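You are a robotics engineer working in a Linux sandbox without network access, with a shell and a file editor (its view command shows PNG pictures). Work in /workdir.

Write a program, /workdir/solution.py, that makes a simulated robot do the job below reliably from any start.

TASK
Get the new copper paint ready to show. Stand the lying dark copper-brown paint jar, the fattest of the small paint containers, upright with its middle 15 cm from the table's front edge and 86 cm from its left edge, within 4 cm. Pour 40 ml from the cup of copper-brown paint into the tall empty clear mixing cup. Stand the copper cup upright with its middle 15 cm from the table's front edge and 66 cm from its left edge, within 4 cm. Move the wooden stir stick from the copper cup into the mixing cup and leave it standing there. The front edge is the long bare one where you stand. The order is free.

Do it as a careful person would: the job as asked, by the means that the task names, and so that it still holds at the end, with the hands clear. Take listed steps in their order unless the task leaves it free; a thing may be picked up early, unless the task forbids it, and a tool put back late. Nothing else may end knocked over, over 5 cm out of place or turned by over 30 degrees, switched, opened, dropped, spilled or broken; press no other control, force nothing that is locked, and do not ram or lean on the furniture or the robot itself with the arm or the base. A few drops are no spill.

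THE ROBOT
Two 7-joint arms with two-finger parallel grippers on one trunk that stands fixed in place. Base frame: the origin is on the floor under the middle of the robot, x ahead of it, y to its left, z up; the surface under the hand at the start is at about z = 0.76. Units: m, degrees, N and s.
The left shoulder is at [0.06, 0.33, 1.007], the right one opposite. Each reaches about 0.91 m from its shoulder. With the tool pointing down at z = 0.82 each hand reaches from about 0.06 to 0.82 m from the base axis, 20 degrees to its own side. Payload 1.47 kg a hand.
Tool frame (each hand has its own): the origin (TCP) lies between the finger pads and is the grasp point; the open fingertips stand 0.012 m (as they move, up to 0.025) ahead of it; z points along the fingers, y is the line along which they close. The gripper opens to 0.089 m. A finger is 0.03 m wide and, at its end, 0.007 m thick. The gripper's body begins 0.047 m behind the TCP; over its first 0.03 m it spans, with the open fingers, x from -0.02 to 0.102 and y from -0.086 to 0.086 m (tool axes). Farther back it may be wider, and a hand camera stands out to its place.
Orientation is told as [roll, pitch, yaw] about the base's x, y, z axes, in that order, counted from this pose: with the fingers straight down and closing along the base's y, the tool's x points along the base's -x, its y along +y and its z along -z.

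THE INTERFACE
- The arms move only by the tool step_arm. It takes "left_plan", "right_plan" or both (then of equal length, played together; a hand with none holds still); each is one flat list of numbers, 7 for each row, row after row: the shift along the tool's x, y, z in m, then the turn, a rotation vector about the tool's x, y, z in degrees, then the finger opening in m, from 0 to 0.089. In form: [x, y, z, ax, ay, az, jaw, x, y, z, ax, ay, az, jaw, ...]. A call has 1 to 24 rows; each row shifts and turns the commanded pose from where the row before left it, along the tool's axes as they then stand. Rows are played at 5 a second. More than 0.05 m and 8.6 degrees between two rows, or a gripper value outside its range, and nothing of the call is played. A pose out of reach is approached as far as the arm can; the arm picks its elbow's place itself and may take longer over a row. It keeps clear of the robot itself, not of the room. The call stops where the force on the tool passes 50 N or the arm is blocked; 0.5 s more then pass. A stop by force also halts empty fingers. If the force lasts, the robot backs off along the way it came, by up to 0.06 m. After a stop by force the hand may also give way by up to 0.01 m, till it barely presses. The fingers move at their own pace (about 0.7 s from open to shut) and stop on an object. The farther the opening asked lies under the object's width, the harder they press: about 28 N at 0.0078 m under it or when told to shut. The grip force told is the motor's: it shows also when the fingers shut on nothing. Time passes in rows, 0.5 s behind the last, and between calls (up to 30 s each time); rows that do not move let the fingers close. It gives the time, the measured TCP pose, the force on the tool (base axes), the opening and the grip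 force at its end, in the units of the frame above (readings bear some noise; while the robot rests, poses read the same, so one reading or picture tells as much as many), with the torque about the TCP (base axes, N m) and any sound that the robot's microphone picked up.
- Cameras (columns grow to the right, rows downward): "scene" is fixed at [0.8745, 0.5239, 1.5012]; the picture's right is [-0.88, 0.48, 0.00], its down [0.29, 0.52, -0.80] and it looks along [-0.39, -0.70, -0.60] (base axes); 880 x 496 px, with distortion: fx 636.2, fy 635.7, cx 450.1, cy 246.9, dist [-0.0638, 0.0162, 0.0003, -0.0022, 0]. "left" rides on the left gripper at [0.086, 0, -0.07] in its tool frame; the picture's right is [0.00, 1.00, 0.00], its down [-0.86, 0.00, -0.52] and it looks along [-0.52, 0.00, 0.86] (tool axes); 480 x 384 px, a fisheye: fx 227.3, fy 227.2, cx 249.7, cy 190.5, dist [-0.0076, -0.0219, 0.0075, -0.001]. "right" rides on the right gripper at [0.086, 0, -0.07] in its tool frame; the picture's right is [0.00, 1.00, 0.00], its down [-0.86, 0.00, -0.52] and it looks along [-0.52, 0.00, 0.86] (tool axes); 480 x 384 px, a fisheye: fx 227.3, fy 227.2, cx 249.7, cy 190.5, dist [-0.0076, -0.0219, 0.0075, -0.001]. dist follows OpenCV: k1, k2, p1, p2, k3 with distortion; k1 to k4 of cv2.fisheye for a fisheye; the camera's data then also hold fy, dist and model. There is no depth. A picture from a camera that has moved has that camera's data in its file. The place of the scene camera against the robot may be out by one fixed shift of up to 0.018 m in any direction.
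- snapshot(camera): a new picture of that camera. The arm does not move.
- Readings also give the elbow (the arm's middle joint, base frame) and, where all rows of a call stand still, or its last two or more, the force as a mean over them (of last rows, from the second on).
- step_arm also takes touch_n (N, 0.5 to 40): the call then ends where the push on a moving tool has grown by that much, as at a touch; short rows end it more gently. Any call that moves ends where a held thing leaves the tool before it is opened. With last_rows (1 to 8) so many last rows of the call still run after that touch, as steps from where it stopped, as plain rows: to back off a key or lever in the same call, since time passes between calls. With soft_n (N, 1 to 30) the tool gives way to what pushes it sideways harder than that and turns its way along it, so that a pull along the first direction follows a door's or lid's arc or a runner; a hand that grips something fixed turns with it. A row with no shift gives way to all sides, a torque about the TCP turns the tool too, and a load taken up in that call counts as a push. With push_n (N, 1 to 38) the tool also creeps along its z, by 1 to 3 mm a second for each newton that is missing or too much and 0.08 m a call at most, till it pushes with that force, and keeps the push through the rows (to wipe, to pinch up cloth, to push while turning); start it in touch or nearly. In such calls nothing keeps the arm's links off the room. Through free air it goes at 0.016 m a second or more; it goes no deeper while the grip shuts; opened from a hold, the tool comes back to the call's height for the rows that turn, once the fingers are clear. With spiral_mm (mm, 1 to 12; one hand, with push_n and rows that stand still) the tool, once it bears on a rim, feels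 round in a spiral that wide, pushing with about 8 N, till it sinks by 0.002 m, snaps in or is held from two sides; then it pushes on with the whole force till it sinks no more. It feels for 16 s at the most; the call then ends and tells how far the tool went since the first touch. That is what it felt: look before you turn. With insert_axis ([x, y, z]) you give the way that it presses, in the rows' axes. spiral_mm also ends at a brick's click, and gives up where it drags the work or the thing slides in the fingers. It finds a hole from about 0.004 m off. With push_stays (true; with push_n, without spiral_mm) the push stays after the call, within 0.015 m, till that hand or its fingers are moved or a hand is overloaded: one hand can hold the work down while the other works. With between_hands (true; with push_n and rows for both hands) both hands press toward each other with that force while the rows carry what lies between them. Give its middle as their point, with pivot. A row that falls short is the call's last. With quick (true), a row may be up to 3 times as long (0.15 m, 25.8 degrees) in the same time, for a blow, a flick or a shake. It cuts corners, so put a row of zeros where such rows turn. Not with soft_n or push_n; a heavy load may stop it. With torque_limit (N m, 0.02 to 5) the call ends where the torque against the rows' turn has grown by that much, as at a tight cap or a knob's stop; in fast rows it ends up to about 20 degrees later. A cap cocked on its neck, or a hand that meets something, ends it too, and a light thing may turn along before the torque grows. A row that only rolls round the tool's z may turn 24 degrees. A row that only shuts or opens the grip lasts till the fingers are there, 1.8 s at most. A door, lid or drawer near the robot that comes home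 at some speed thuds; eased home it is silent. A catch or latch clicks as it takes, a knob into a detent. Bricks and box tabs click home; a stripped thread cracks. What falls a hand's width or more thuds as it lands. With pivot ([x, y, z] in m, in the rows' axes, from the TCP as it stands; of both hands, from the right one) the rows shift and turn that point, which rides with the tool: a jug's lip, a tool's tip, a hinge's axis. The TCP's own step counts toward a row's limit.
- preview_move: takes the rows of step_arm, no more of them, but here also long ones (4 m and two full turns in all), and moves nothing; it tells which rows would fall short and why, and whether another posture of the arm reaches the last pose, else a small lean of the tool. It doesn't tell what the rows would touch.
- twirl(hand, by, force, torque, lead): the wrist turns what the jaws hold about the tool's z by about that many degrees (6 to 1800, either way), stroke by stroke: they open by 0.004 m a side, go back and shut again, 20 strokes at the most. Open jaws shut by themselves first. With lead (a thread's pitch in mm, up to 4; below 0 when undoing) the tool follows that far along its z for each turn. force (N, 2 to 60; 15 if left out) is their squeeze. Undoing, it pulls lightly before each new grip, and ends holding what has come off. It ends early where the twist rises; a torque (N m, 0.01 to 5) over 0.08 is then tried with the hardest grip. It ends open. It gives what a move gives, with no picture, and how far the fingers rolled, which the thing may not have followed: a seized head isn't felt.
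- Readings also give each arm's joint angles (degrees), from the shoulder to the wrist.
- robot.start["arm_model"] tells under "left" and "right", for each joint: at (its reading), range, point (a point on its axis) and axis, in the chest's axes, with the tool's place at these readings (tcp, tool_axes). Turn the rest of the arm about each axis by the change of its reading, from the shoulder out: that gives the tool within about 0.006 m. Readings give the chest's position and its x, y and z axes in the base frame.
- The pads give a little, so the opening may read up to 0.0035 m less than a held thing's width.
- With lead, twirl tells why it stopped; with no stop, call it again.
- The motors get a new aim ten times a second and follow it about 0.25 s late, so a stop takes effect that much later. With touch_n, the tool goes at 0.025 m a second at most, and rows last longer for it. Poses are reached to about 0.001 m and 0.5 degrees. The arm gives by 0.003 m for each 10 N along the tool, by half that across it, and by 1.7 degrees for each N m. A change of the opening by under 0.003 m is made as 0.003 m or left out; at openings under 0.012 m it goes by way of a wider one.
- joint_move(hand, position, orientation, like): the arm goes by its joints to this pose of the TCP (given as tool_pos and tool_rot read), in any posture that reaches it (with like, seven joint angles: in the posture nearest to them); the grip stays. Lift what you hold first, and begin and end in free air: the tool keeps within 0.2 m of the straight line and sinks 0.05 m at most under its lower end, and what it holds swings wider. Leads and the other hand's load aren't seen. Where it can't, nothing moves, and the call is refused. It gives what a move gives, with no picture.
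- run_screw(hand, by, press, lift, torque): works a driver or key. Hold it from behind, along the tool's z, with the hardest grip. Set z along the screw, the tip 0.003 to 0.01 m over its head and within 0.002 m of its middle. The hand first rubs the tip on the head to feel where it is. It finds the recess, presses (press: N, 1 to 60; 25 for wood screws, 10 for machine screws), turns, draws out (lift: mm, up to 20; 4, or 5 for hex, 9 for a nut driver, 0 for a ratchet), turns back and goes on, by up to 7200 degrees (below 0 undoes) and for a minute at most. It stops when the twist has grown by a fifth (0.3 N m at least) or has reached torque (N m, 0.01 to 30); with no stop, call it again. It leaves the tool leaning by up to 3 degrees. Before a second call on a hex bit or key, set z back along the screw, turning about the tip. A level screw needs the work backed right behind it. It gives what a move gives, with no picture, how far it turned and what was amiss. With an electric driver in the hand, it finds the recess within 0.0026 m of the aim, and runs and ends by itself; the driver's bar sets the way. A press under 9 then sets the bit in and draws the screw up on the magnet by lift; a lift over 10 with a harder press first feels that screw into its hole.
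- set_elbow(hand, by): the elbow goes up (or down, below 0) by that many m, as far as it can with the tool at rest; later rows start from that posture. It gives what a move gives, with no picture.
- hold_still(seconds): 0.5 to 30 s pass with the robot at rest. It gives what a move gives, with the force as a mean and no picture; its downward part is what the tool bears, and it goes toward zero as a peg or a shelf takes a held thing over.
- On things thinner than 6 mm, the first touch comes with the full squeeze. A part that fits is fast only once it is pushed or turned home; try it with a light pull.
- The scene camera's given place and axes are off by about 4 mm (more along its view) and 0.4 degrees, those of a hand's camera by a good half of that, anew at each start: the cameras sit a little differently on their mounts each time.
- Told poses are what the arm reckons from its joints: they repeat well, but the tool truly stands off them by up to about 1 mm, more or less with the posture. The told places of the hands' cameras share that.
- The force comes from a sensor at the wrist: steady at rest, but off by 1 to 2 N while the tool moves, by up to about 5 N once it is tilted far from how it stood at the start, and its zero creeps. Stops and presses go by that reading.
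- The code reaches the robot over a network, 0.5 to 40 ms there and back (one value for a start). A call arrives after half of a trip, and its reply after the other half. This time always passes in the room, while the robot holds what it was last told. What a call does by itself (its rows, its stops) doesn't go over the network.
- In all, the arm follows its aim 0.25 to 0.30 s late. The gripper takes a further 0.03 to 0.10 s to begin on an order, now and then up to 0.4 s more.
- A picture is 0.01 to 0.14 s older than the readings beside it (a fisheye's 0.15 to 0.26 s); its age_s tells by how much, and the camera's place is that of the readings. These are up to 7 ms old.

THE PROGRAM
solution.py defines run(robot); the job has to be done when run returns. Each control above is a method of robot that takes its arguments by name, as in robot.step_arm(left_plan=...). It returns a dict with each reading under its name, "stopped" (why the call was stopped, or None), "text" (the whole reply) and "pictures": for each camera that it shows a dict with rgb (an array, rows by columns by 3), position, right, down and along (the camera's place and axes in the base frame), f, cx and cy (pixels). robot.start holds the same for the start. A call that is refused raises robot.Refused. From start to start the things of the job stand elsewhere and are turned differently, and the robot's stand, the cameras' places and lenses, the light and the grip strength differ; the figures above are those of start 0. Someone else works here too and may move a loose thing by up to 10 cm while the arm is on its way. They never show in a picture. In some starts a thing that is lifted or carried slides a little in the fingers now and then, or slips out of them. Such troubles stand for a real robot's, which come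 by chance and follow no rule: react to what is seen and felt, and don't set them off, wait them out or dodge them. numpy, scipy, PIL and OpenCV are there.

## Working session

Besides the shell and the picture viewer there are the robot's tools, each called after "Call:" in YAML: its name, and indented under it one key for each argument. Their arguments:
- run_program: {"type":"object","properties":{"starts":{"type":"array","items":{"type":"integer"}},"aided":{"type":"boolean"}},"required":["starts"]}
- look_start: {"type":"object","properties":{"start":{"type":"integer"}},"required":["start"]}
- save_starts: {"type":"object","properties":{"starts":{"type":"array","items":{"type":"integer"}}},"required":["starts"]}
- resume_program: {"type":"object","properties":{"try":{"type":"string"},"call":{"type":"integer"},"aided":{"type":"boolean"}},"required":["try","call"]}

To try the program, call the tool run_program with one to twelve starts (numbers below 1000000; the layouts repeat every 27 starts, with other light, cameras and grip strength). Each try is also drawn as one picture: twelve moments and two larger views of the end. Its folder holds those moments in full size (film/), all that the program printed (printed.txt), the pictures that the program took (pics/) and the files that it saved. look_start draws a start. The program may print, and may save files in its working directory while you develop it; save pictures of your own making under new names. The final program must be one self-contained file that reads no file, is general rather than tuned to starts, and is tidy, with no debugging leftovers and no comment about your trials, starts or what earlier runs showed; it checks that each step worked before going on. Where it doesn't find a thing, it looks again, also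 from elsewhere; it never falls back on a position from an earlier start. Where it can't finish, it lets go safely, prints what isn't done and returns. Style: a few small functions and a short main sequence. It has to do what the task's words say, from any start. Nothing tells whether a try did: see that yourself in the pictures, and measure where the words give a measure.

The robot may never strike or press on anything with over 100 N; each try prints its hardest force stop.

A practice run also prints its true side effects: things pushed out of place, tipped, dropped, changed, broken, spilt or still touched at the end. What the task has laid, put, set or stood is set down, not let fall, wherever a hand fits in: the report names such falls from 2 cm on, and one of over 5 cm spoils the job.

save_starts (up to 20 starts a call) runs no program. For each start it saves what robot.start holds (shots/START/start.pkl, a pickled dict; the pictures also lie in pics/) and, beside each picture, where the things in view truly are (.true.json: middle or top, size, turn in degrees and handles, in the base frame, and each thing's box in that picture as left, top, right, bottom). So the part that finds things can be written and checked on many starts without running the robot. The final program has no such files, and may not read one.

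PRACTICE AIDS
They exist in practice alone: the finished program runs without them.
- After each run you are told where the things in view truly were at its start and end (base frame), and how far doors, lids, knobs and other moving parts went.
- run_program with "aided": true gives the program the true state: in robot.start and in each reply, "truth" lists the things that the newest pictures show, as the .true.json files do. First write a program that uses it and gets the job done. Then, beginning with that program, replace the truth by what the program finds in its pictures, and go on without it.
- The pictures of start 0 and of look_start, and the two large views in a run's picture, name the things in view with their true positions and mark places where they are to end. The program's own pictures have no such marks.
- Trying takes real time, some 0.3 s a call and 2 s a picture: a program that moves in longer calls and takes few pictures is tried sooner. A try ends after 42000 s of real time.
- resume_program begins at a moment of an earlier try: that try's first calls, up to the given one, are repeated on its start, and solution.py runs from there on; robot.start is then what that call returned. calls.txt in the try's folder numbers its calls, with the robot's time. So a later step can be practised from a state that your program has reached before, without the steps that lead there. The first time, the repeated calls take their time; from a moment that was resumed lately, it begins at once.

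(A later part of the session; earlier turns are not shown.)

Call:
run_program:
  starts: [11,12,13,14,15,16,17,18]
  aided: true

```text
start 11: the program ran to its end; ended at 271 s after 164 calls; force stops 0; side effects: cup pour was pushed out of place; picture: runs/012_start11/film.png
truly, at the start (base frame, m): copper paint jar middle [0.792, -0.192, 0.787], turned -88.0 degrees; bare table front top [0.317, -0.2, 0.76], turned -90.0 degrees; copper paint cup middle [0.669, 0.055, 0.806], turned -90.0 degrees; empty mixing cup middle [0.523, -0.057, 0.806], turned -130.0 degrees; copper stir stick middle [0.666, 0.074, 0.831], turned -169.0 degrees; cup pour top [0.523, -0.057, 0.766], turned -130.0 degrees; berry stir stick middle [0.673, -0.219, 0.831], turned -171.0 degrees; violet stir stick middle [0.683, -0.126, 0.831], turned 161.0 degrees; violet paint cup middle [0.676, -0.144, 0.806], turned -90.0 degrees; teal stir stick middle [0.673, -0.026, 0.831], turned 176.0 degrees; berry paint cup middle [0.676, -0.239, 0.806], turned -90.0 degrees; gold stir stick middle [0.681, -0.311, 0.831], turned -173.0 degrees; teal paint cup middle [0.671, -0.046, 0.806], turned -90.0 degrees; small riser cup middle [0.57, 0.35, 0.788], turned -90.0 degrees
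truly, at the end (base frame, m): copper paint jar middle [0.333, -0.151, 0.809], turned 14.0 degrees; bare table front top [0.317, -0.2, 0.76], turned -90.0 degrees; copper paint cup middle [0.333, 0.046, 0.804], turned -129.0 degrees; empty mixing cup middle [0.585, -0.703, 0.824], turned -130.0 degrees; copper stir stick middle [0.574, -0.718, 0.849], turned 144.0 degrees; cup pour top [0.585, -0.703, 0.784], turned -130.0 degrees; small riser cup middle [0.57, 0.35, 0.788], turned -90.0 degrees; copper jar cap middle [0.333, -0.151, 0.854], turned 14.0 degrees; blank canvas middle [0.655, 0.435, 0.819], turned -90.0 degrees; small riser cup middle [0.57, 0.52, 0.788], turned -90.0 degrees; white stir stick middle [0.673, -0.447, 0.825], turned -103.0 degrees; gold stir stick middle [0.681, -0.311, 0.831], turned -173.0 degrees; measuring jug middle [0.697, -0.465, 0.822], turned 133.0 degrees; gold paint cup middle [0.683, -0.33, 0.806], turned -90.0 degrees; berry stir stick middle [0.673, -0.22, 0.83], turned -170.0 degrees; drip tray middle [0.655, 0.435, 0.773], turned -90.0 degrees
truly, parts that move: teal bottle lid turns from 0 (shut) to 150 (open) degrees: 0 at the start, 0 to 0 on the way, 0 at the end; kitchen scale tare button slides from 0 (shut) to 2 (open) mm: -0 at the start, -0 to -0 on the way, -0 at the end; spinner plate turns from 0 (shut) to 360 (open) degrees: -0 at the start, -0 to -0 on the way, -0 at the end; spinner switch turns from -12 (shut) to 12 (open) degrees: -12 at the start, -12 to -12 on the way, -12 at the end; berry bottle lid turns from 0 (shut) to 150 (open) degrees: 0 at the start, 0 to 0 on the way, 0 at the end; violet bottle lid turns from 0 (shut) to 150 (open) degrees: 0 at the start, 0 to 0 on the way, 0 at the end
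target 12
pouring the paint True
standing the copper cup in its place True
standing the copper jar in its place True
poured 9.559668917235632

start 12: the program ran to its end; ended at 286 s after 173 calls; force stops 0; side effects: cup pour was pushed out of place; picture: runs/012_start12/film.png
truly, at the start (base frame, m): copper paint jar middle [0.792, -0.192, 0.787], turned -88.0 degrees; bare table front top [0.317, -0.2, 0.76], turned -90.0 degrees; copper paint cup middle [0.669, 0.055, 0.806], turned -90.0 degrees; empty mixing cup middle [0.518, -0.066, 0.806], turned 164.0 degrees; copper stir stick middle [0.666, 0.074, 0.831], turned -169.0 degrees; cup pour top [0.518, -0.066, 0.766], turned 164.0 degrees; kitchen scale tare button middle [0.489, -0.755, 0.781], slid to -0.0 (shut 0.0, open 0.002); kitchen scale middle [0.575, -0.7, 0.771], turned -90.0 degrees
truly, at the end (base frame, m): copper paint jar middle [0.339, -0.151, 0.809], turned 15.0 degrees; bare table front top [0.317, -0.2, 0.76], turned -90.0 degrees; copper paint cup middle [0.339, 0.05, 0.804], turned -130.0 degrees; empty mixing cup middle [0.589, -0.702, 0.824], turned 165.0 degrees; copper stir stick middle [0.577, -0.715, 0.849], turned 142.0 degrees; cup pour top [0.589, -0.702, 0.784], turned 165.0 degrees; small riser cup middle [0.57, 0.35, 0.788], turned -90.0 degrees; copper jar cap middle [0.339, -0.151, 0.854], turned 15.0 degrees; blank canvas middle [0.655, 0.435, 0.819], turned -90.0 degrees; small riser cup middle [0.57, 0.52, 0.788], turned -90.0 degrees; white stir stick middle [0.673, -0.447, 0.825], turned -103.0 degrees; gold stir stick middle [0.681, -0.311, 0.831], turned -173.0 degrees; measuring jug middle [0.697, -0.465, 0.822], turned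 133.0 degrees; gold paint cup middle [0.683, -0.33, 0.806], turned -90.0 degrees; berry stir stick middle [0.673, -0.22, 0.83], turned -170.0 degrees; drip tray middle [0.655, 0.435, 0.773], turned -90.0 degrees
truly, parts that move: kitchen scale tare button slides from 0 (shut) to 2 (open) mm: -0 at the start, -0 to -0 on the way, -0 at the end; teal bottle lid turns from 0 (shut) to 150 (open) degrees: 0 at the start, 0 to 0 on the way, 0 at the end; spinner plate turns from 0 (shut) to 360 (open) degrees: -0 at the start, -0 to -0 on the way, -0 at the end; spinner switch turns from -12 (shut) to 12 (open) degrees: -12 at the start, -12 to -12 on the way, -12 at the end; berry bottle lid turns from 0 (shut) to 150 (open) degrees: 0 at the start, 0 to 0 on the way, 0 at the end; violet bottle lid turns from 0 (shut) to 150 (open) degrees: 0 at the start, 0 to 0 on the way, 0 at the end
target 12
pouring the paint True
standing the copper cup in its place True
standing the copper jar in its place True
poured 14.358167512358573

start 13: the program ran to its end; ended at 281 s after 173 calls; force stops 0; side effects: cup copper tipped; spilled 31 ml or g; cup pour was pushed out of place; something was spilt; picture: runs/012_start13/film.png
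truly, at the start (base frame, m): copper paint jar middle [0.792, -0.192, 0.787], turned -88.0 degrees; bare table front top [0.317, -0.2, 0.76], turned -90.0 degrees; copper paint cup middle [0.669, 0.055, 0.806], turned -90.0 degrees; empty mixing cup middle [0.51, -0.031, 0.806], turned 72.0 degrees; copper stir stick middle [0.666, 0.074, 0.831], turned -169.0 degrees; cup pour top [0.51, -0.031, 0.766], turned 72.0 degrees; berry stir stick middle [0.673, -0.219, 0.831], turned -171.0 degrees; teal stir stick middle [0.673, -0.026, 0.831], turned 176.0 degrees; small riser cup middle [0.57, 0.35, 0.788], turned -90.0 degrees; violet stir stick middle [0.683, -0.126, 0.831], turned 161.0 degrees; violet paint cup middle [0.676, -0.144, 0.806], turned -90.0 degrees
truly, at the end (base frame, m): copper paint jar middle [0.335, -0.154, 0.809], turned 13.0 degrees; bare table front top [0.317, -0.2, 0.76], turned -90.0 degrees; copper paint cup middle [0.357, 0.04, 0.79], turned -138.0 degrees; empty mixing cup middle [0.585, -0.705, 0.824], turned 72.0 degrees; copper stir stick middle [0.574, -0.719, 0.848], turned 141.0 degrees; cup pour top [0.585, -0.705, 0.784], turned 72.0 degrees; small riser cup middle [0.57, 0.35, 0.788], turned -90.0 degrees; copper jar cap middle [0.335, -0.154, 0.854], turned 13.0 degrees; blank canvas middle [0.655, 0.435, 0.819], turned -90.0 degrees; small riser cup middle [0.57, 0.52, 0.788], turned -90.0 degrees; white stir stick middle [0.673, -0.447, 0.825], turned -103.0 degrees; gold stir stick middle [0.681, -0.311, 0.831], turned -173.0 degrees; measuring jug middle [0.697, -0.465, 0.822], turned 133.0 degrees; gold paint cup middle [0.683, -0.33, 0.806], turned -90.0 degrees; berry stir stick middle [0.673, -0.22, 0.83],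 turned -171.0 degrees; drip tray middle [0.655, 0.435, 0.773], turned -90.0 degrees
truly, parts that move: teal bottle lid turns from 0 (shut) to 150 (open) degrees: 0 at the start, 0 to 0 on the way, 0 at the end; kitchen scale tare button slides from 0 (shut) to 2 (open) mm: -0 at the start, -0 to -0 on the way, -0 at the end; spinner plate turns from 0 (shut) to 360 (open) degrees: -0 at the start, -0 to -0 on the way, -0 at the end; spinner switch turns from -12 (shut) to 12 (open) degrees: -12 at the start, -12 to -12 on the way, -12 at the end; berry bottle lid turns from 0 (shut) to 150 (open) degrees: 0 at the start, 0 to 0 on the way, 0 at the end; violet bottle lid turns from 0 (shut) to 150 (open) degrees: 0 at the start, 0 to 0 on the way, 0 at the end
target 24
pouring the paint True
standing the copper cup in its place True
standing the copper jar in its place True
poured 26.326741084927242

start 14: the program ran to its end; ended at 276 s after 167 calls; force stops 0; side effects: cup pour was pushed out of place; picture: runs/012_start14/film.png
truly, at the start (base frame, m): copper paint jar middle [0.792, -0.242, 0.787], turned -88.0 degrees; bare table front top [0.317, -0.25, 0.76], turned -90.0 degrees; copper paint cup middle [0.669, 0.005, 0.806], turned -90.0 degrees; empty mixing cup middle [0.532, -0.098, 0.806], turned -53.0 degrees; copper stir stick middle [0.666, 0.024, 0.831], turned -169.0 degrees; cup pour top [0.532, -0.098, 0.766], turned -53.0 degrees; berry stir stick middle [0.672, -0.269, 0.831], turned -171.0 degrees; violet stir stick middle [0.683, -0.176, 0.831], turned 161.0 degrees; violet paint cup middle [0.676, -0.194, 0.806], turned -90.0 degrees; berry paint cup middle [0.676, -0.289, 0.806], turned -90.0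 degrees; teal stir stick middle [0.673, -0.076, 0.831], turned 176.0 degrees; gold stir stick middle [0.681, -0.361, 0.831], turned -173.0 degrees; teal paint cup middle [0.671, -0.096, 0.806], turned -90.0 degrees; small riser cup middle [0.57, 0.3, 0.788], turned -90.0 degrees; gold paint cup middle [0.683, -0.38, 0.806], turned -90.0 degrees
truly, at the end (base frame, m): copper paint jar middle [0.336, -0.202, 0.809], turned 15.0 degrees; bare table front top [0.317, -0.25, 0.76], turned -90.0 degrees; copper paint cup middle [0.336, -0.005, 0.804], turned -129.0 degrees; empty mixing cup middle [0.588, -0.753, 0.824], turned -55.0 degrees; copper stir stick middle [0.577, -0.768, 0.849], turned 140.0 degrees; cup pour top [0.588, -0.753, 0.784], turned -55.0 degrees; copper jar cap middle [0.336, -0.202, 0.854], turned 15.0 degrees; small riser cup middle [0.57, 0.3, 0.788], turned -90.0 degrees; small riser cup middle [0.57, 0.47, 0.788], turned -90.0 degrees; blank canvas middle [0.655, 0.385, 0.819], turned -90.0 degrees; gold stir stick middle [0.681, -0.361, 0.831], turned -173.0 degrees; berry stir stick middle [0.673, -0.27, 0.83], turned -171.0 degrees; white stir stick middle [0.673, -0.497, 0.825], turned -103.0 degrees; gold paint cup middle [0.683, -0.38, 0.806], turned -90.0 degrees; berry paint cup middle [0.676, -0.289, 0.806], turned -90.0 degrees; measuring jug middle [0.697, -0.515, 0.822], turned 133.0 degrees
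truly, parts that move: teal bottle lid turns from 0 (shut) to 150 (open) degrees: 0 at the start, 0 to 0 on the way, 0 at the end; kitchen scale tare button slides from 0 (shut) to 2 (open) mm: -0 at the start, -0 to -0 on the way, -0 at the end; spinner plate turns from 0 (shut) to 360 (open) degrees: -0 at the start, -0 to -0 on the way, -0 at the end; spinner switch turns from -12 (shut) to 12 (open) degrees: -12 at the start, -12 to -12 on the way, -12 at the end; berry bottle lid turns from 0 (shut) to 150 (open) degrees: 0 at the start, 0 to 0 on the way, 0 at the end; violet bottle lid turns from 0 (shut) to 150 (open) degrees: 0 at the start, 0 to 0 on the way, 0 at the end
target 12
pouring the paint True
standing the copper cup in its place True
standing the copper jar in its place True
poured 11.39002428356858

start 15: the program ran to its end; ended at 289 s after 176 calls; force stops 0; side effects: cup copper tipped; spilled 35 ml or g; cup pour was pushed out of place; something was spilt; picture: runs/012_start15/film.png
truly, at the start (base frame, m): copper paint jar middle [0.792, -0.192, 0.787], turned -88.0 degrees; bare table front top [0.317, -0.2, 0.76], turned -90.0 degrees; copper paint cup middle [0.669, 0.055, 0.806], turned -90.0 degrees; empty mixing cup middle [0.498, -0.033, 0.806], turned 176.0 degrees; copper stir stick middle [0.666, 0.074, 0.831], turned -169.0 degrees; teal stir stick middle [0.673, -0.026, 0.831], turned 176.0 degrees; small riser cup middle [0.57, 0.35, 0.788], turned -90.0 degrees; teal paint cup middle [0.671, -0.046, 0.806], turned -90.0 degrees
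truly, at the end (base frame, m): copper paint jar middle [0.333, -0.155, 0.809], turned 15.0 degrees; bare table front top [0.317, -0.2, 0.76], turned -90.0 degrees; copper paint cup middle [0.379, 0.064, 0.79], turned -130.0 degrees; empty mixing cup middle [0.583, -0.705, 0.824], turned 173.0 degrees; copper stir stick middle [0.57, -0.718, 0.849], turned 137.0 degrees; cup pour top [0.583, -0.705, 0.784], turned 173.0 degrees; small riser cup middle [0.57, 0.35, 0.788], turned -90.0 degrees; copper jar cap middle [0.333, -0.155, 0.854], turned 15.0 degrees; blank canvas middle [0.655, 0.435, 0.819], turned -90.0 degrees; small riser cup middle [0.57, 0.52, 0.788], turned -90.0 degrees; white stir stick middle [0.673, -0.447, 0.825], turned -103.0 degrees; gold stir stick middle [0.681, -0.311, 0.831], turned -173.0 degrees; measuring jug middle [0.697, -0.465, 0.822], turned 133.0 degrees; gold paint cup middle [0.683, -0.33, 0.806], turned -90.0 degrees; berry stir stick middle [0.673, -0.22, 0.83], turned -170.0 degrees; drip tray middle [0.655, 0.435, 0.773], turned -90.0 degrees
truly, parts that move: teal bottle lid turns from 0 (shut) to 150 (open) degrees: 0 at the start, 0 to 0 on the way, 0 at the end; kitchen scale tare button slides from 0 (shut) to 2 (open) mm: -0 at the start, -0 to -0 on the way, -0 at the end; spinner plate turns from 0 (shut) to 360 (open) degrees: -0 at the start, -0 to -0 on the way, -0 at the end; spinner switch turns from -12 (shut) to 12 (open) degrees: -12 at the start, -12 to -12 on the way, -12 at the end; berry bottle lid turns from 0 (shut) to 150 (open) degrees: 0 at the start, 0 to 0 on the way, 0 at the end; violet bottle lid turns from 0 (shut) to 150 (open) degrees: 0 at the start, 0 to 0 on the way, 0 at the end
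target 40
pouring the paint True
standing the copper cup in its place True
standing the copper jar in its place True
poured 40.3283716032244

start 16: the program ran to its end; ended at 272 s after 167 calls; force stops 0; side effects: cup pour was pushed out of place; picture: runs/012_start16/film.png
truly, at the start (base frame, m): copper paint jar middle [0.792, -0.142, 0.787], turned -88.0 degrees; bare table front top [0.317, -0.15, 0.76], turned -90.0 degrees; copper paint cup middle [0.669, 0.105, 0.806], turned -90.0 degrees; empty mixing cup middle [0.535, -0.004, 0.806], turned -98.0 degrees; copper stir stick middle [0.666, 0.124, 0.831], turned -169.0 degrees
truly, at the end (base frame, m): copper paint jar middle [0.34, -0.101, 0.809], turned 15.0 degrees; bare table front top [0.317, -0.15, 0.76], turned -90.0 degrees; copper paint cup middle [0.34, 0.098, 0.804], turned -131.0 degrees; empty mixing cup middle [0.591, -0.652, 0.824], turned -92.0 degrees; copper stir stick middle [0.58, -0.667, 0.849], turned 147.0 degrees; cup pour top [0.591, -0.652, 0.784], turned -92.0 degrees; small riser cup middle [0.57, 0.4, 0.788], turned -90.0 degrees; white stir stick middle [0.673, -0.397, 0.825], turned -103.0 degrees; blank canvas middle [0.655, 0.485, 0.819], turned -90.0 degrees; measuring jug middle [0.697, -0.415, 0.822], turned 133.0 degrees; gold stir stick middle [0.681, -0.261, 0.831], turned -173.0 degrees; copper jar cap middle [0.34, -0.101, 0.854], turned 15.0 degrees; small riser cup middle [0.57, 0.57, 0.788], turned -90.0 degrees; gold paint cup middle [0.683, -0.28, 0.806], turned -90.0 degrees; drip tray middle [0.655, 0.485, 0.773], turned -90.0 degrees; berry stir stick middle [0.673, -0.17, 0.83], turned -171.0 degrees
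truly, parts that move: teal bottle lid turns from 0 (shut) to 150 (open) degrees: 0 at the start, 0 to 0 on the way, 0 at the end; kitchen scale tare button slides from 0 (shut) to 2 (open) mm: -0 at the start, -0 to -0 on the way, -0 at the end; spinner plate turns from 0 (shut) to 360 (open) degrees: -0 at the start, -0 to -0 on the way, -0 at the end; spinner switch turns from -12 (shut) to 12 (open) degrees: -12 at the start, -12 to -12 on the way, -12 at the end; berry bottle lid turns from 0 (shut) to 150 (open) degrees: 0 at the start, 0 to 0 on the way, 0 at the end; violet bottle lid turns from 0 (shut) to 150 (open) degrees: 0 at the start, 0 to 0 on the way, 0 at the end
target 12
pouring the paint True
standing the copper cup in its place True
standing the copper jar in its place True
poured 12.1274827902698

start 17: the program ran to its end; ended at 275 s after 166 calls; force stops 0; side effects: cup pour was pushed out of place; picture: runs/012_start17/film.png
truly, at the start (base frame, m): copper paint jar middle [0.792, -0.242, 0.787], turned -88.0 degrees; bare table front top [0.317, -0.25, 0.76], turned -90.0 degrees; copper paint cup middle [0.669, 0.005, 0.806], turned -90.0 degrees; empty mixing cup middle [0.53, -0.083, 0.806], turned -134.0 degrees; copper stir stick middle [0.666, 0.025, 0.831], turned -169.0 degrees; cup pour top [0.53, -0.083, 0.766], turned -134.0 degrees
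truly, at the end (base frame, m): copper paint jar middle [0.335, -0.2, 0.809], turned 15.0 degrees; bare table front top [0.317, -0.25, 0.76], turned -90.0 degrees; copper paint cup middle [0.335, 0.0, 0.804], turned -128.0 degrees; empty mixing cup middle [0.588, -0.75, 0.824], turned -135.0 degrees; copper stir stick middle [0.578, -0.765, 0.849], turned 143.0 degrees; cup pour top [0.588, -0.75, 0.784], turned -135.0 degrees; copper jar cap middle [0.335, -0.2, 0.854], turned 15.0 degrees; small riser cup middle [0.57, 0.3, 0.788], turned -90.0 degrees; small riser cup middle [0.57, 0.47, 0.788], turned -90.0 degrees; blank canvas middle [0.655, 0.385, 0.819], turned -90.0 degrees; gold stir stick middle [0.681, -0.361, 0.831], turned -173.0 degrees; berry stir stick middle [0.673, -0.27, 0.83], turned -170.0 degrees; white stir stick middle [0.674, -0.497, 0.825], turned -103.0 degrees; gold paint cup middle [0.684, -0.38, 0.806], turned -90.0 degrees; berry paint cup middle [0.676, -0.288, 0.806], turned -90.0 degrees; measuring jug middle [0.697, -0.515, 0.822], turned 133.0 degrees
truly, parts that move: teal bottle lid turns from 0 (shut) to 150 (open) degrees: 0 at the start, 0 to 0 on the way, 0 at the end; kitchen scale tare button slides from 0 (shut) to 2 (open) mm: -0 at the start, -0 to -0 on the way, -0 at the end; spinner plate turns from 0 (shut) to 360 (open) degrees: -0 at the start, -0 to -0 on the way, -0 at the end; spinner switch turns from -12 (shut) to 12 (open) degrees: -12 at the start, -12 to -12 on the way, -12 at the end; berry bottle lid turns from 0 (shut) to 150 (open) degrees: 0 at the start, 0 to 0 on the way, 0 at the end; violet bottle lid turns from 0 (shut) to 150 (open) degrees: 0 at the start, 0 to 0 on the way, 0 at the end
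target 12
pouring the paint True
standing the copper cup in its place True
standing the copper jar in its place True
poured 12.497354405249068

start 18: the program ran to its end; ended at 284 s after 173 calls; force stops 0; side effects: cup pour was pushed out of place; picture: runs/012_start18/film.png
truly, at the start (base frame, m): copper paint jar middle [0.792, -0.192, 0.787], turned -88.0 degrees; bare table front top [0.317, -0.2, 0.76], turned -90.0 degrees; copper paint cup middle [0.669, 0.055, 0.806], turned -90.0 degrees; empty mixing cup middle [0.523, -0.065, 0.806], turned -7.0 degrees; copper stir stick middle [0.666, 0.074, 0.831], turned -169.0 degrees; cup pour top [0.523, -0.065, 0.766], turned -7.0 degrees; kitchen scale tare button middle [0.489, -0.755, 0.781], slid to -0.0 (shut 0.0, open 0.002); teal stir stick middle [0.673, -0.026, 0.831], turned 176.0 degrees; kitchen scale middle [0.575, -0.7, 0.771], turned -90.0 degrees
truly, at the end (base frame, m): copper paint jar middle [0.334, -0.155, 0.809], turned 13.0 degrees; bare table front top [0.317, -0.2, 0.76], turned -90.0 degrees; copper paint cup middle [0.334, 0.043, 0.804], turned -130.0 degrees; empty mixing cup middle [0.586, -0.71, 0.824], turned -7.0 degrees; copper stir stick middle [0.574, -0.724, 0.848], turned 141.0 degrees; cup pour top [0.586, -0.71, 0.784], turned -7.0 degrees; small riser cup middle [0.57, 0.35, 0.788], turned -90.0 degrees; copper jar cap middle [0.334, -0.155, 0.854], turned 13.0 degrees; blank canvas middle [0.655, 0.435, 0.819], turned -90.0 degrees; small riser cup middle [0.57, 0.52, 0.788], turned -90.0 degrees; white stir stick middle [0.673, -0.447, 0.825], turned -103.0 degrees; gold stir stick middle [0.681, -0.311, 0.831], turned -173.0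 degrees; measuring jug middle [0.697, -0.465, 0.822], turned 133.0 degrees; gold paint cup middle [0.683, -0.33, 0.806], turned -90.0 degrees; berry stir stick middle [0.673, -0.22, 0.83], turned -170.0 degrees; drip tray middle [0.655, 0.435, 0.773], turned -90.0 degrees
truly, parts that move: kitchen scale tare button slides from 0 (shut) to 2 (open) mm: -0 at the start, -0 to -0 on the way, -0 at the end; teal bottle lid turns from 0 (shut) to 150 (open) degrees: 0 at the start, 0 to 0 on the way, 0 at the end; spinner plate turns from 0 (shut) to 360 (open) degrees: -0 at the start, -0 to -0 on the way, -0 at the end; spinner switch turns from -12 (shut) to 12 (open) degrees: -12 at the start, -12 to -12 on the way, -12 at the end; berry bottle lid turns from 0 (shut) to 150 (open) degrees: 0 at the start, 0 to 0 on the way, 0 at the end; violet bottle lid turns from 0 (shut) to 150 (open) degrees: 0 at the start, 0 to 0 on the way, 0 at the end
target 12
pouring the paint True
standing the copper cup in its place True
standing the copper jar in its place True
poured 12.867988641844997
```

```bash
cd /workdir; cat dev/s1.py
```

```text
"""Get the copper paint ready to show: stir stick, 40 ml of paint, cup and jar.

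The left hand moves the stick, pours, and sets the copper cup down. The right hand
watches the paint's level through the mixing cup's wall and stands the jar up.
Lengths are in m and angles in degrees, in the robot's base frame. A "spot" is a
point with z = 0, and a "pose" on the table is [x, y, heading].
"""
import numpy as np
from scipy.ndimage import gaussian_filter, map_coordinates, maximum_filter
from scipy.spatial.transform import Rotation

JAR_GOAL, CUP_GOAL = (0.15, 0.86), (0.15, 0.66)  # from the front edge, from the left edge
POUR_ML, POUR_TOLERANCE_ML = 40, 3
ATTEMPTS = 4

TABLE_Z = 0.761
RIM_Z, RIM_RADIUS = TABLE_Z + 0.089, 0.0355
FLOOR_Z, FLOOR_RADIUS, FLARE = TABLE_Z + 0.002, 0.0234, 0.125  # a cup's inside
JAR_RADIUS, JAR_LENGTH, CAP_RADIUS = 0.025, 0.098, 0.0205
STICK_LEAN = 30
STICK_MIDDLE = np.array([0.019, 0, TABLE_Z + 0.07])  # from its cup's spot, leaning along x

UP = np.array([0.0, 0.0, 1.0])
TOOL_DOWN = np.diag([-1.0, 1.0, -1.0])
CAMERA, FINGERTIPS = np.array([0.086, 0, -0.07]), np.array([0, 0, 0.022])  # tool axes
OPEN = 0.089
TRAVEL_Z, CLOSE_VIEW_Z, WIDE_VIEW_Z = TABLE_Z + 0.2, TABLE_Z + 0.3, TABLE_Z + 0.43
LIFT = UP * 0.15  # takes a held thing over the cups and their sticks
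LOOKOUTS = {"left": [(0.56, 0.02), (0.38, 0.05), (0.68, 0.2), (0.5, -0.15), (0.45, 0.3)],
            "right": [(0.72, -0.2), (0.42, -0.2), (0.7, -0.42), (0.58, 0.0), (0.4, -0.45)]}


class Trouble(Exception):
    """A step did not go as planned."""


# ---------------------------------------------------------------- geometry

def heading(angle):
    angle = np.radians(angle)
    return np.stack([np.cos(angle), np.sin(angle), 0 * angle], -1)


def bearing(vector):
    return np.degrees(np.arctan2(vector[1], vector[0]))


def spot(point):
    return np.array([point[0], point[1], 0.0])


def apart(a, b):
    return np.linalg.norm(spot(a) - spot(b))


def turn(axis, angle):
    return Rotation.from_rotvec(np.multiply(axis, angle), degrees=True).as_matrix()


def aim(head, lean):
    """Tool axes with the camera's side toward head and the fingers leaning that way."""
    return turn(UP, head) @ turn([0, 1, 0], -lean) @ np.diag([1.0, -1.0, -1.0])


def grid(*axes):
    return np.stack(np.meshgrid(*axes, indexing="ij"), -1)


def circle(radius, z):
    return heading(np.arange(0, 360, 9)) * radius + UP * z


def placed(points, poses):
    """A model's points in the base frame, once for each pose."""
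    x, y, angle = (np.reshape(v, v.shape + (1,) * (points.ndim - 1)) for v in np.moveaxis(poses, -1, 0))
    flat = (points[..., 0] + 1j * points[..., 1]) * np.exp(1j * np.radians(angle)) + x + 1j * y
    return np.stack([flat.real, flat.imag, points[..., 2] + 0 * x], -1)


def mirrored(lines):
    """Points along straight lines and along their mirror images in y."""
    half = np.array([np.linspace(a, b, 12) for a, b in lines])
    return np.concatenate([half, half * [1, -1, 1]])


def search(score, start, spans, counts):
    """Coarse-to-fine grid search; gives the best score and its parameters."""
    best, spans, counts = np.array(start, float), np.array(spans, float), np.array(counts)
    steps = grid(*[np.linspace(-1, 1, n) for n in counts]).reshape(-1, len(counts))
    for _ in range(3):
        tried = best + steps * spans
        scores = score(tried)
        best, spans = tried[scores.argmax()], spans * 3 / counts
    return scores.max(), best


# ---------------------------------------------------------------- seeing

class Picture:
    """A hand camera's picture, as colour and edge maps that are read at points in space."""

    def __init__(self, data, shift):
        self.data, self.eye = data, data["position"] + shift
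        self.axes = np.column_stack([data["right"], data["down"], data["along"]])
        rgb = gaussian_filter(data["rgb"].astype(float), (0.6, 0.6, 0))
        ahead = rgb[20:200, 100:380].reshape(-1, 3)
        white = np.median(ahead[ahead[:, 1] >= np.median(ahead[:, 1])], 0)
        r, g, b = np.moveaxis(np.log(rgb / white + 0.03), -1, 0)
        red, blue = r - g, b - g
        self.light = np.exp(g)
        self.copper = (red + 0.5 * np.minimum(blue, 0) > 0.12) & (red < 0.9) & (blue < 0.3 * red)
        self.wood = (red > 0.12) & (-blue > red) & (-blue < 2.2 * red) & (blue > -0.7)
        self.cream = (red > 0) & (blue < -0.06) & (blue > -0.35) & ~self.copper
        self.grey_green = (red < -0.035) & (red > -0.25) & (abs(blue) < 0.12)
        self.vivid = np.hypot(red, blue) > 0.7
        down, right = np.gradient(g)
        slope = right + 1j * down
        self.edges = gaussian_filter(slope ** 2, 1.5) / (gaussian_filter(abs(slope) ** 2, 1.5) + 0.005 ** 2)
        self.contrast = abs(slope) * self.light

    def pixels(self, points):
        """Column + 1j * row of points seen through the fisheye."""
        data = self.data
        x, y, z = np.moveaxis((points - self.eye) @ self.axes, -1, 0)
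        off_axis = np.hypot(x, y) + 1e-9
        angle = np.arctan2(off_axis, z)
        scale = angle * np.polyval([*data["dist"][::-1], 1], angle ** 2) / off_axis
        return data["cx"] - 0.5 + data["f"] * x * scale + 1j * (data["cy"] - 0.5 + data["fy"] * y * scale)

    def at(self, image, points):
        where = self.pixels(points)
        return map_coordinates(image * 1.0, [where.imag, where.real], order=1)

    def traced(self, curves):
        """How well edges, however faint, run along most of each curve: 1 at best."""
        tangent = np.gradient(self.pixels(curves), axis=-1)
        along = -(self.at(self.edges, curves) * np.exp(-2j * np.angle(tangent))).real
        return np.percentile(along, [20, 30, 40, 50], axis=-1).mean(0)

    def peaks(self, score, least):
        """Spots below the camera where a score peaks, the best first."""
        across = np.arange(-0.21, 0.21, 0.003)
        spots = grid(across, across, 0.0)[:, :, 0] + spot(self.eye)
        scores = score(spots)
        found = (scores > least) & (scores == maximum_filter(scores, 29))
        return spots[found][np.argsort(-scores[found])]

    def rings(self, radius, z, least):
        """The spots of level rings of this radius at this height, the clearest first."""
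        def score(spots):
            return self.traced(placed(circle(radius, z), spots))
        return [search(score, peak, [0.003, 0.003, 0], [7, 7, 1])[1] for peak in self.peaks(score, least)]

    def shape(self, parts, seeds, spread, least):
        """The pose near a seed at which every (colour map, points) part of a model shows."""
        def score(poses):
            shares = [self.at(image, placed(points.reshape(-1, 3), poses)).mean(-1) for image, points in parts]
            return np.prod(shares, 0) ** (1 / len(parts))
        fits = [search(score, seed, [spread, spread, 180], [7, 7, 31]) for seed in seeds]
        best, pose = max(fits, key=lambda fit: fit[0], default=(0, None))
        return pose if best > least else None


def camera_shift(picture, position, axes):
    """How far the camera sits off its told place, in tool axes, by the open fingers' outline."""
    outline = mirrored([((-0.0147, 0.0447, -0.022), (-0.0147, 0.0447, 0.009)),
                        ((-0.012, 0.0447, 0.0107), (0.011, 0.0447, 0.0107)),
                        ((0.0145, 0.0475, 0.0107), (0.0145, 0.051, 0.0107)),
                        ((0.0145, 0.052, 0.009), (0.0145, 0.052, -0.003))]).reshape(-1, 3)

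    def score(shifts):
        return picture.at(picture.contrast, position + (outline - shifts[:, None]) @ axes.T).mean(-1)
    return search(score, [0, 0, 0], [0.008] * 3, [17] * 3)[1]


def find_corner(picture):
    """The pose of the table's front left corner, heading along its left edge."""
    edges = np.array([np.linspace((0, -0.02, 0), (0, -0.55, 0), 20), np.linspace((0.02, 0, 0), (0.4, 0, 0), 20)])
    inward = np.array([[[1, 0, 0]], [[0, -1, 0]]])

    def fit(start, span, margin):
        def score(poses):
            inner, outer = (picture.at(picture.light, placed(edges + UP * TABLE_Z + inward * side, poses))
                            for side in (margin, -margin))
            return np.sqrt(np.maximum((inner - outer).mean(-1), 0).prod(-1))
        return search(score, start, [span, span, 8], [25, 25, 11])
    rough = fit(spot(picture.eye) + [-0.15, 0.25, 0], 0.3, 0.025)[1]
    contrast, corner = fit(rough, 0.05, 0.005)
    return corner if contrast > 0.15 else None


def find_mixing_cup(picture):
    """The spot of the upright cup whose wall is clear."""
    for cup in picture.rings(RIM_RADIUS, RIM_Z, 0.5):
        if np.median(picture.at(picture.light, cup + circle(0.031, RIM_Z - 0.03))) > 0.68:
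            return cup
    return None


def find_copper_cup(picture):
    """The spot of the upright cup that has copper paint in it and a stained wall."""
    def copper(cup):
        wall, paint = cup + circle(0.031, RIM_Z - 0.03), cup + circle(0.015, FLOOR_Z + 0.005)
        stained = np.median(picture.at(picture.light, wall)) < 0.55
        other = picture.at(picture.vivid & ~picture.copper, cup + circle(0.02, RIM_Z)).mean()
        return stained * picture.at(picture.copper, paint).mean() - other
    cup = max(picture.rings(RIM_RADIUS, RIM_Z, 0.5), key=copper, default=None)
    return cup if cup is not None and copper(cup) > 0.4 else None


def cup_stands_at(picture, cup):
    return any(apart(ring, cup) < 0.007 for ring in picture.rings(RIM_RADIUS, RIM_Z, 0.3))


def stick_parts(picture, middle, lean):
    """The stick's bare wood and what lies around it; then the same for its painted end."""
    def points(along, across):
        return grid(0.0, across, along).reshape(-1, 3) @ turn([0, 1, 0], lean).T + middle
    bare, painted = np.linspace(-0.02, 0.068, 12), np.linspace(-0.068, -0.04, 4)
    around = np.concatenate([points(bare, [-0.0125, 0.0125]), points([0.08, 0.085], [-0.005, 0.005])])
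    return [(picture.wood, points(bare, [-0.006, 0, 0.006])), (~picture.wood, around),
            (picture.light < 0.5, points(painted, [-0.005, 0.005])),
            (picture.light > 0.6, points(painted, [-0.014, 0.014]))]


def find_standing_stick(picture, cup):
    """The pose of the stick in this cup, heading the way it leans."""
    return picture.shape(stick_parts(picture, STICK_MIDDLE, STICK_LEAN)[:2], [cup], 0.003, 0.75)


def find_lying_stick(picture):
    """The pose of the stick lying on the table, heading toward its clean end."""
    seeds = picture.peaks(lambda spots: gaussian_filter(picture.at(picture.wood, spots + UP * TABLE_Z), 6), 0.2)
    return picture.shape(stick_parts(picture, UP * FLOOR_Z, 90), seeds, 0.035, 0.85)


def find_lying_jar(picture):
    """The pose of the lying jar, heading toward its cap."""
    def band(start, end, radius):
        over = np.roll(heading(np.linspace(30, 150, 7)), 1, -1) * radius + UP * (TABLE_Z + JAR_RADIUS)
        return np.linspace(over + [start, 0, 0], over + [end, 0, 0], 4)
    z = TABLE_Z + JAR_RADIUS
    parts = [(picture.grey_green, band(0.038, 0.048, CAP_RADIUS)),
             (picture.copper, band(0.002, 0.03, JAR_RADIUS)),
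             (picture.cream, band(-0.034, -0.004, JAR_RADIUS)),
             (picture.copper, band(-0.045, -0.041, JAR_RADIUS)),
             (~picture.copper, mirrored([((-0.045, 0.031, z), (0.045, 0.031, z))]))]
    seeds = picture.peaks(lambda spots: gaussian_filter(picture.at(picture.copper, spots + UP * (z + 0.02)), 4), 0.4)
    jar = picture.shape(parts, seeds, 0.02, 0.65)
    if jar is None:
        return None
    outline = mirrored([((-0.042, JAR_RADIUS, z), (-0.008, JAR_RADIUS, z)), ((-0.005, JAR_RADIUS, z), (0.028, JAR_RADIUS, z)),
                        ((0.037, 0, z + CAP_RADIUS), (0.037, 0.012, z + 0.017))])

    def score(poses):
        return np.sqrt(picture.at(picture.contrast, placed(outline, poses))).mean((-1, -2))
    return search(score, jar, [0.003, 0.003, 6], [9, 9, 9])[1]


def find_standing_jar(picture):
    """The spot of the upright jar, by the round top of its cap."""
    z = TABLE_Z + JAR_LENGTH
    for jar in picture.rings(CAP_RADIUS, z, 0.65):
        if picture.at(picture.grey_green, jar + circle(0.014, z)).mean() > 0.7:
            return jar
    return None


def room_beside(picture, jar, side):
    """The free gap on the lying jar's left (+1) or right (-1) side."""
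    gaps = np.arange(0.003, 0.0201, 0.0005)
    strips = grid(np.linspace(0.006, 0.028, 8), side * (JAR_RADIUS + gaps), TABLE_Z + 0.018)[:, :, 0]
    taken = picture.at(picture.vivid, placed(strips, jar)).mean(0) > 0.3
    return gaps[taken].min(initial=gaps[-1])


def cup_from_side(picture, cup):
    """The mixing cup's spot by its outline seen from the side; None unless it is at this spot."""
    near, foot = heading(np.linspace(-60, 60, 12)), FLOOR_RADIUS + 0.0003
    wall = [heading(77) * (foot + FLARE * height) + UP * (FLOOR_Z + height) for height in (0.003, 0.08)]
    outline = np.array([*mirrored([wall]), near * foot + UP * TABLE_Z, near * RIM_RADIUS + UP * RIM_Z])
    toward = bearing(picture.eye - cup)
    score, pose = search(lambda poses: picture.traced(placed(outline, poses)).mean(-1),
                         [*cup[:2], toward], [0.025, 0.025, 0], [33, 33, 1])
    nearer, aside, _ = (spot(pose) - cup) @ turn(UP, toward)
    if score < 0.45 or abs(nearer) > 0.014 or abs(aside) > 0.007:
        return None
    return cup + heading(toward + 90) * aside


def paint_ml(picture, cup):
    """The paint in the mixing cup, from its near lower edge to its surface's far edge."""
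    heights = np.arange(-0.006, 0.05, 0.0002)

    def painted(angles):
        arc = heading(bearing(picture.eye - cup) + angles)
        points = cup + UP * FLOOR_Z + arc * FLOOR_RADIUS + heights[:, None, None] * (arc * FLARE + UP)
        return picture.at(picture.copper, points).mean(-1) > 0.55
    near, far = painted(np.arange(-30, 31, 3)), painted(np.r_[125:150:2, 211:236:2])
    if not (near.any() and far.any()):
        return 0.0
    depth = max(0.0, heights[far].max() - heights[near].min())
    top = FLOOR_RADIUS + FLARE * depth
    return 1e6 * np.pi / 3 * depth * (FLOOR_RADIUS ** 2 + FLOOR_RADIUS * top + top ** 2)
```

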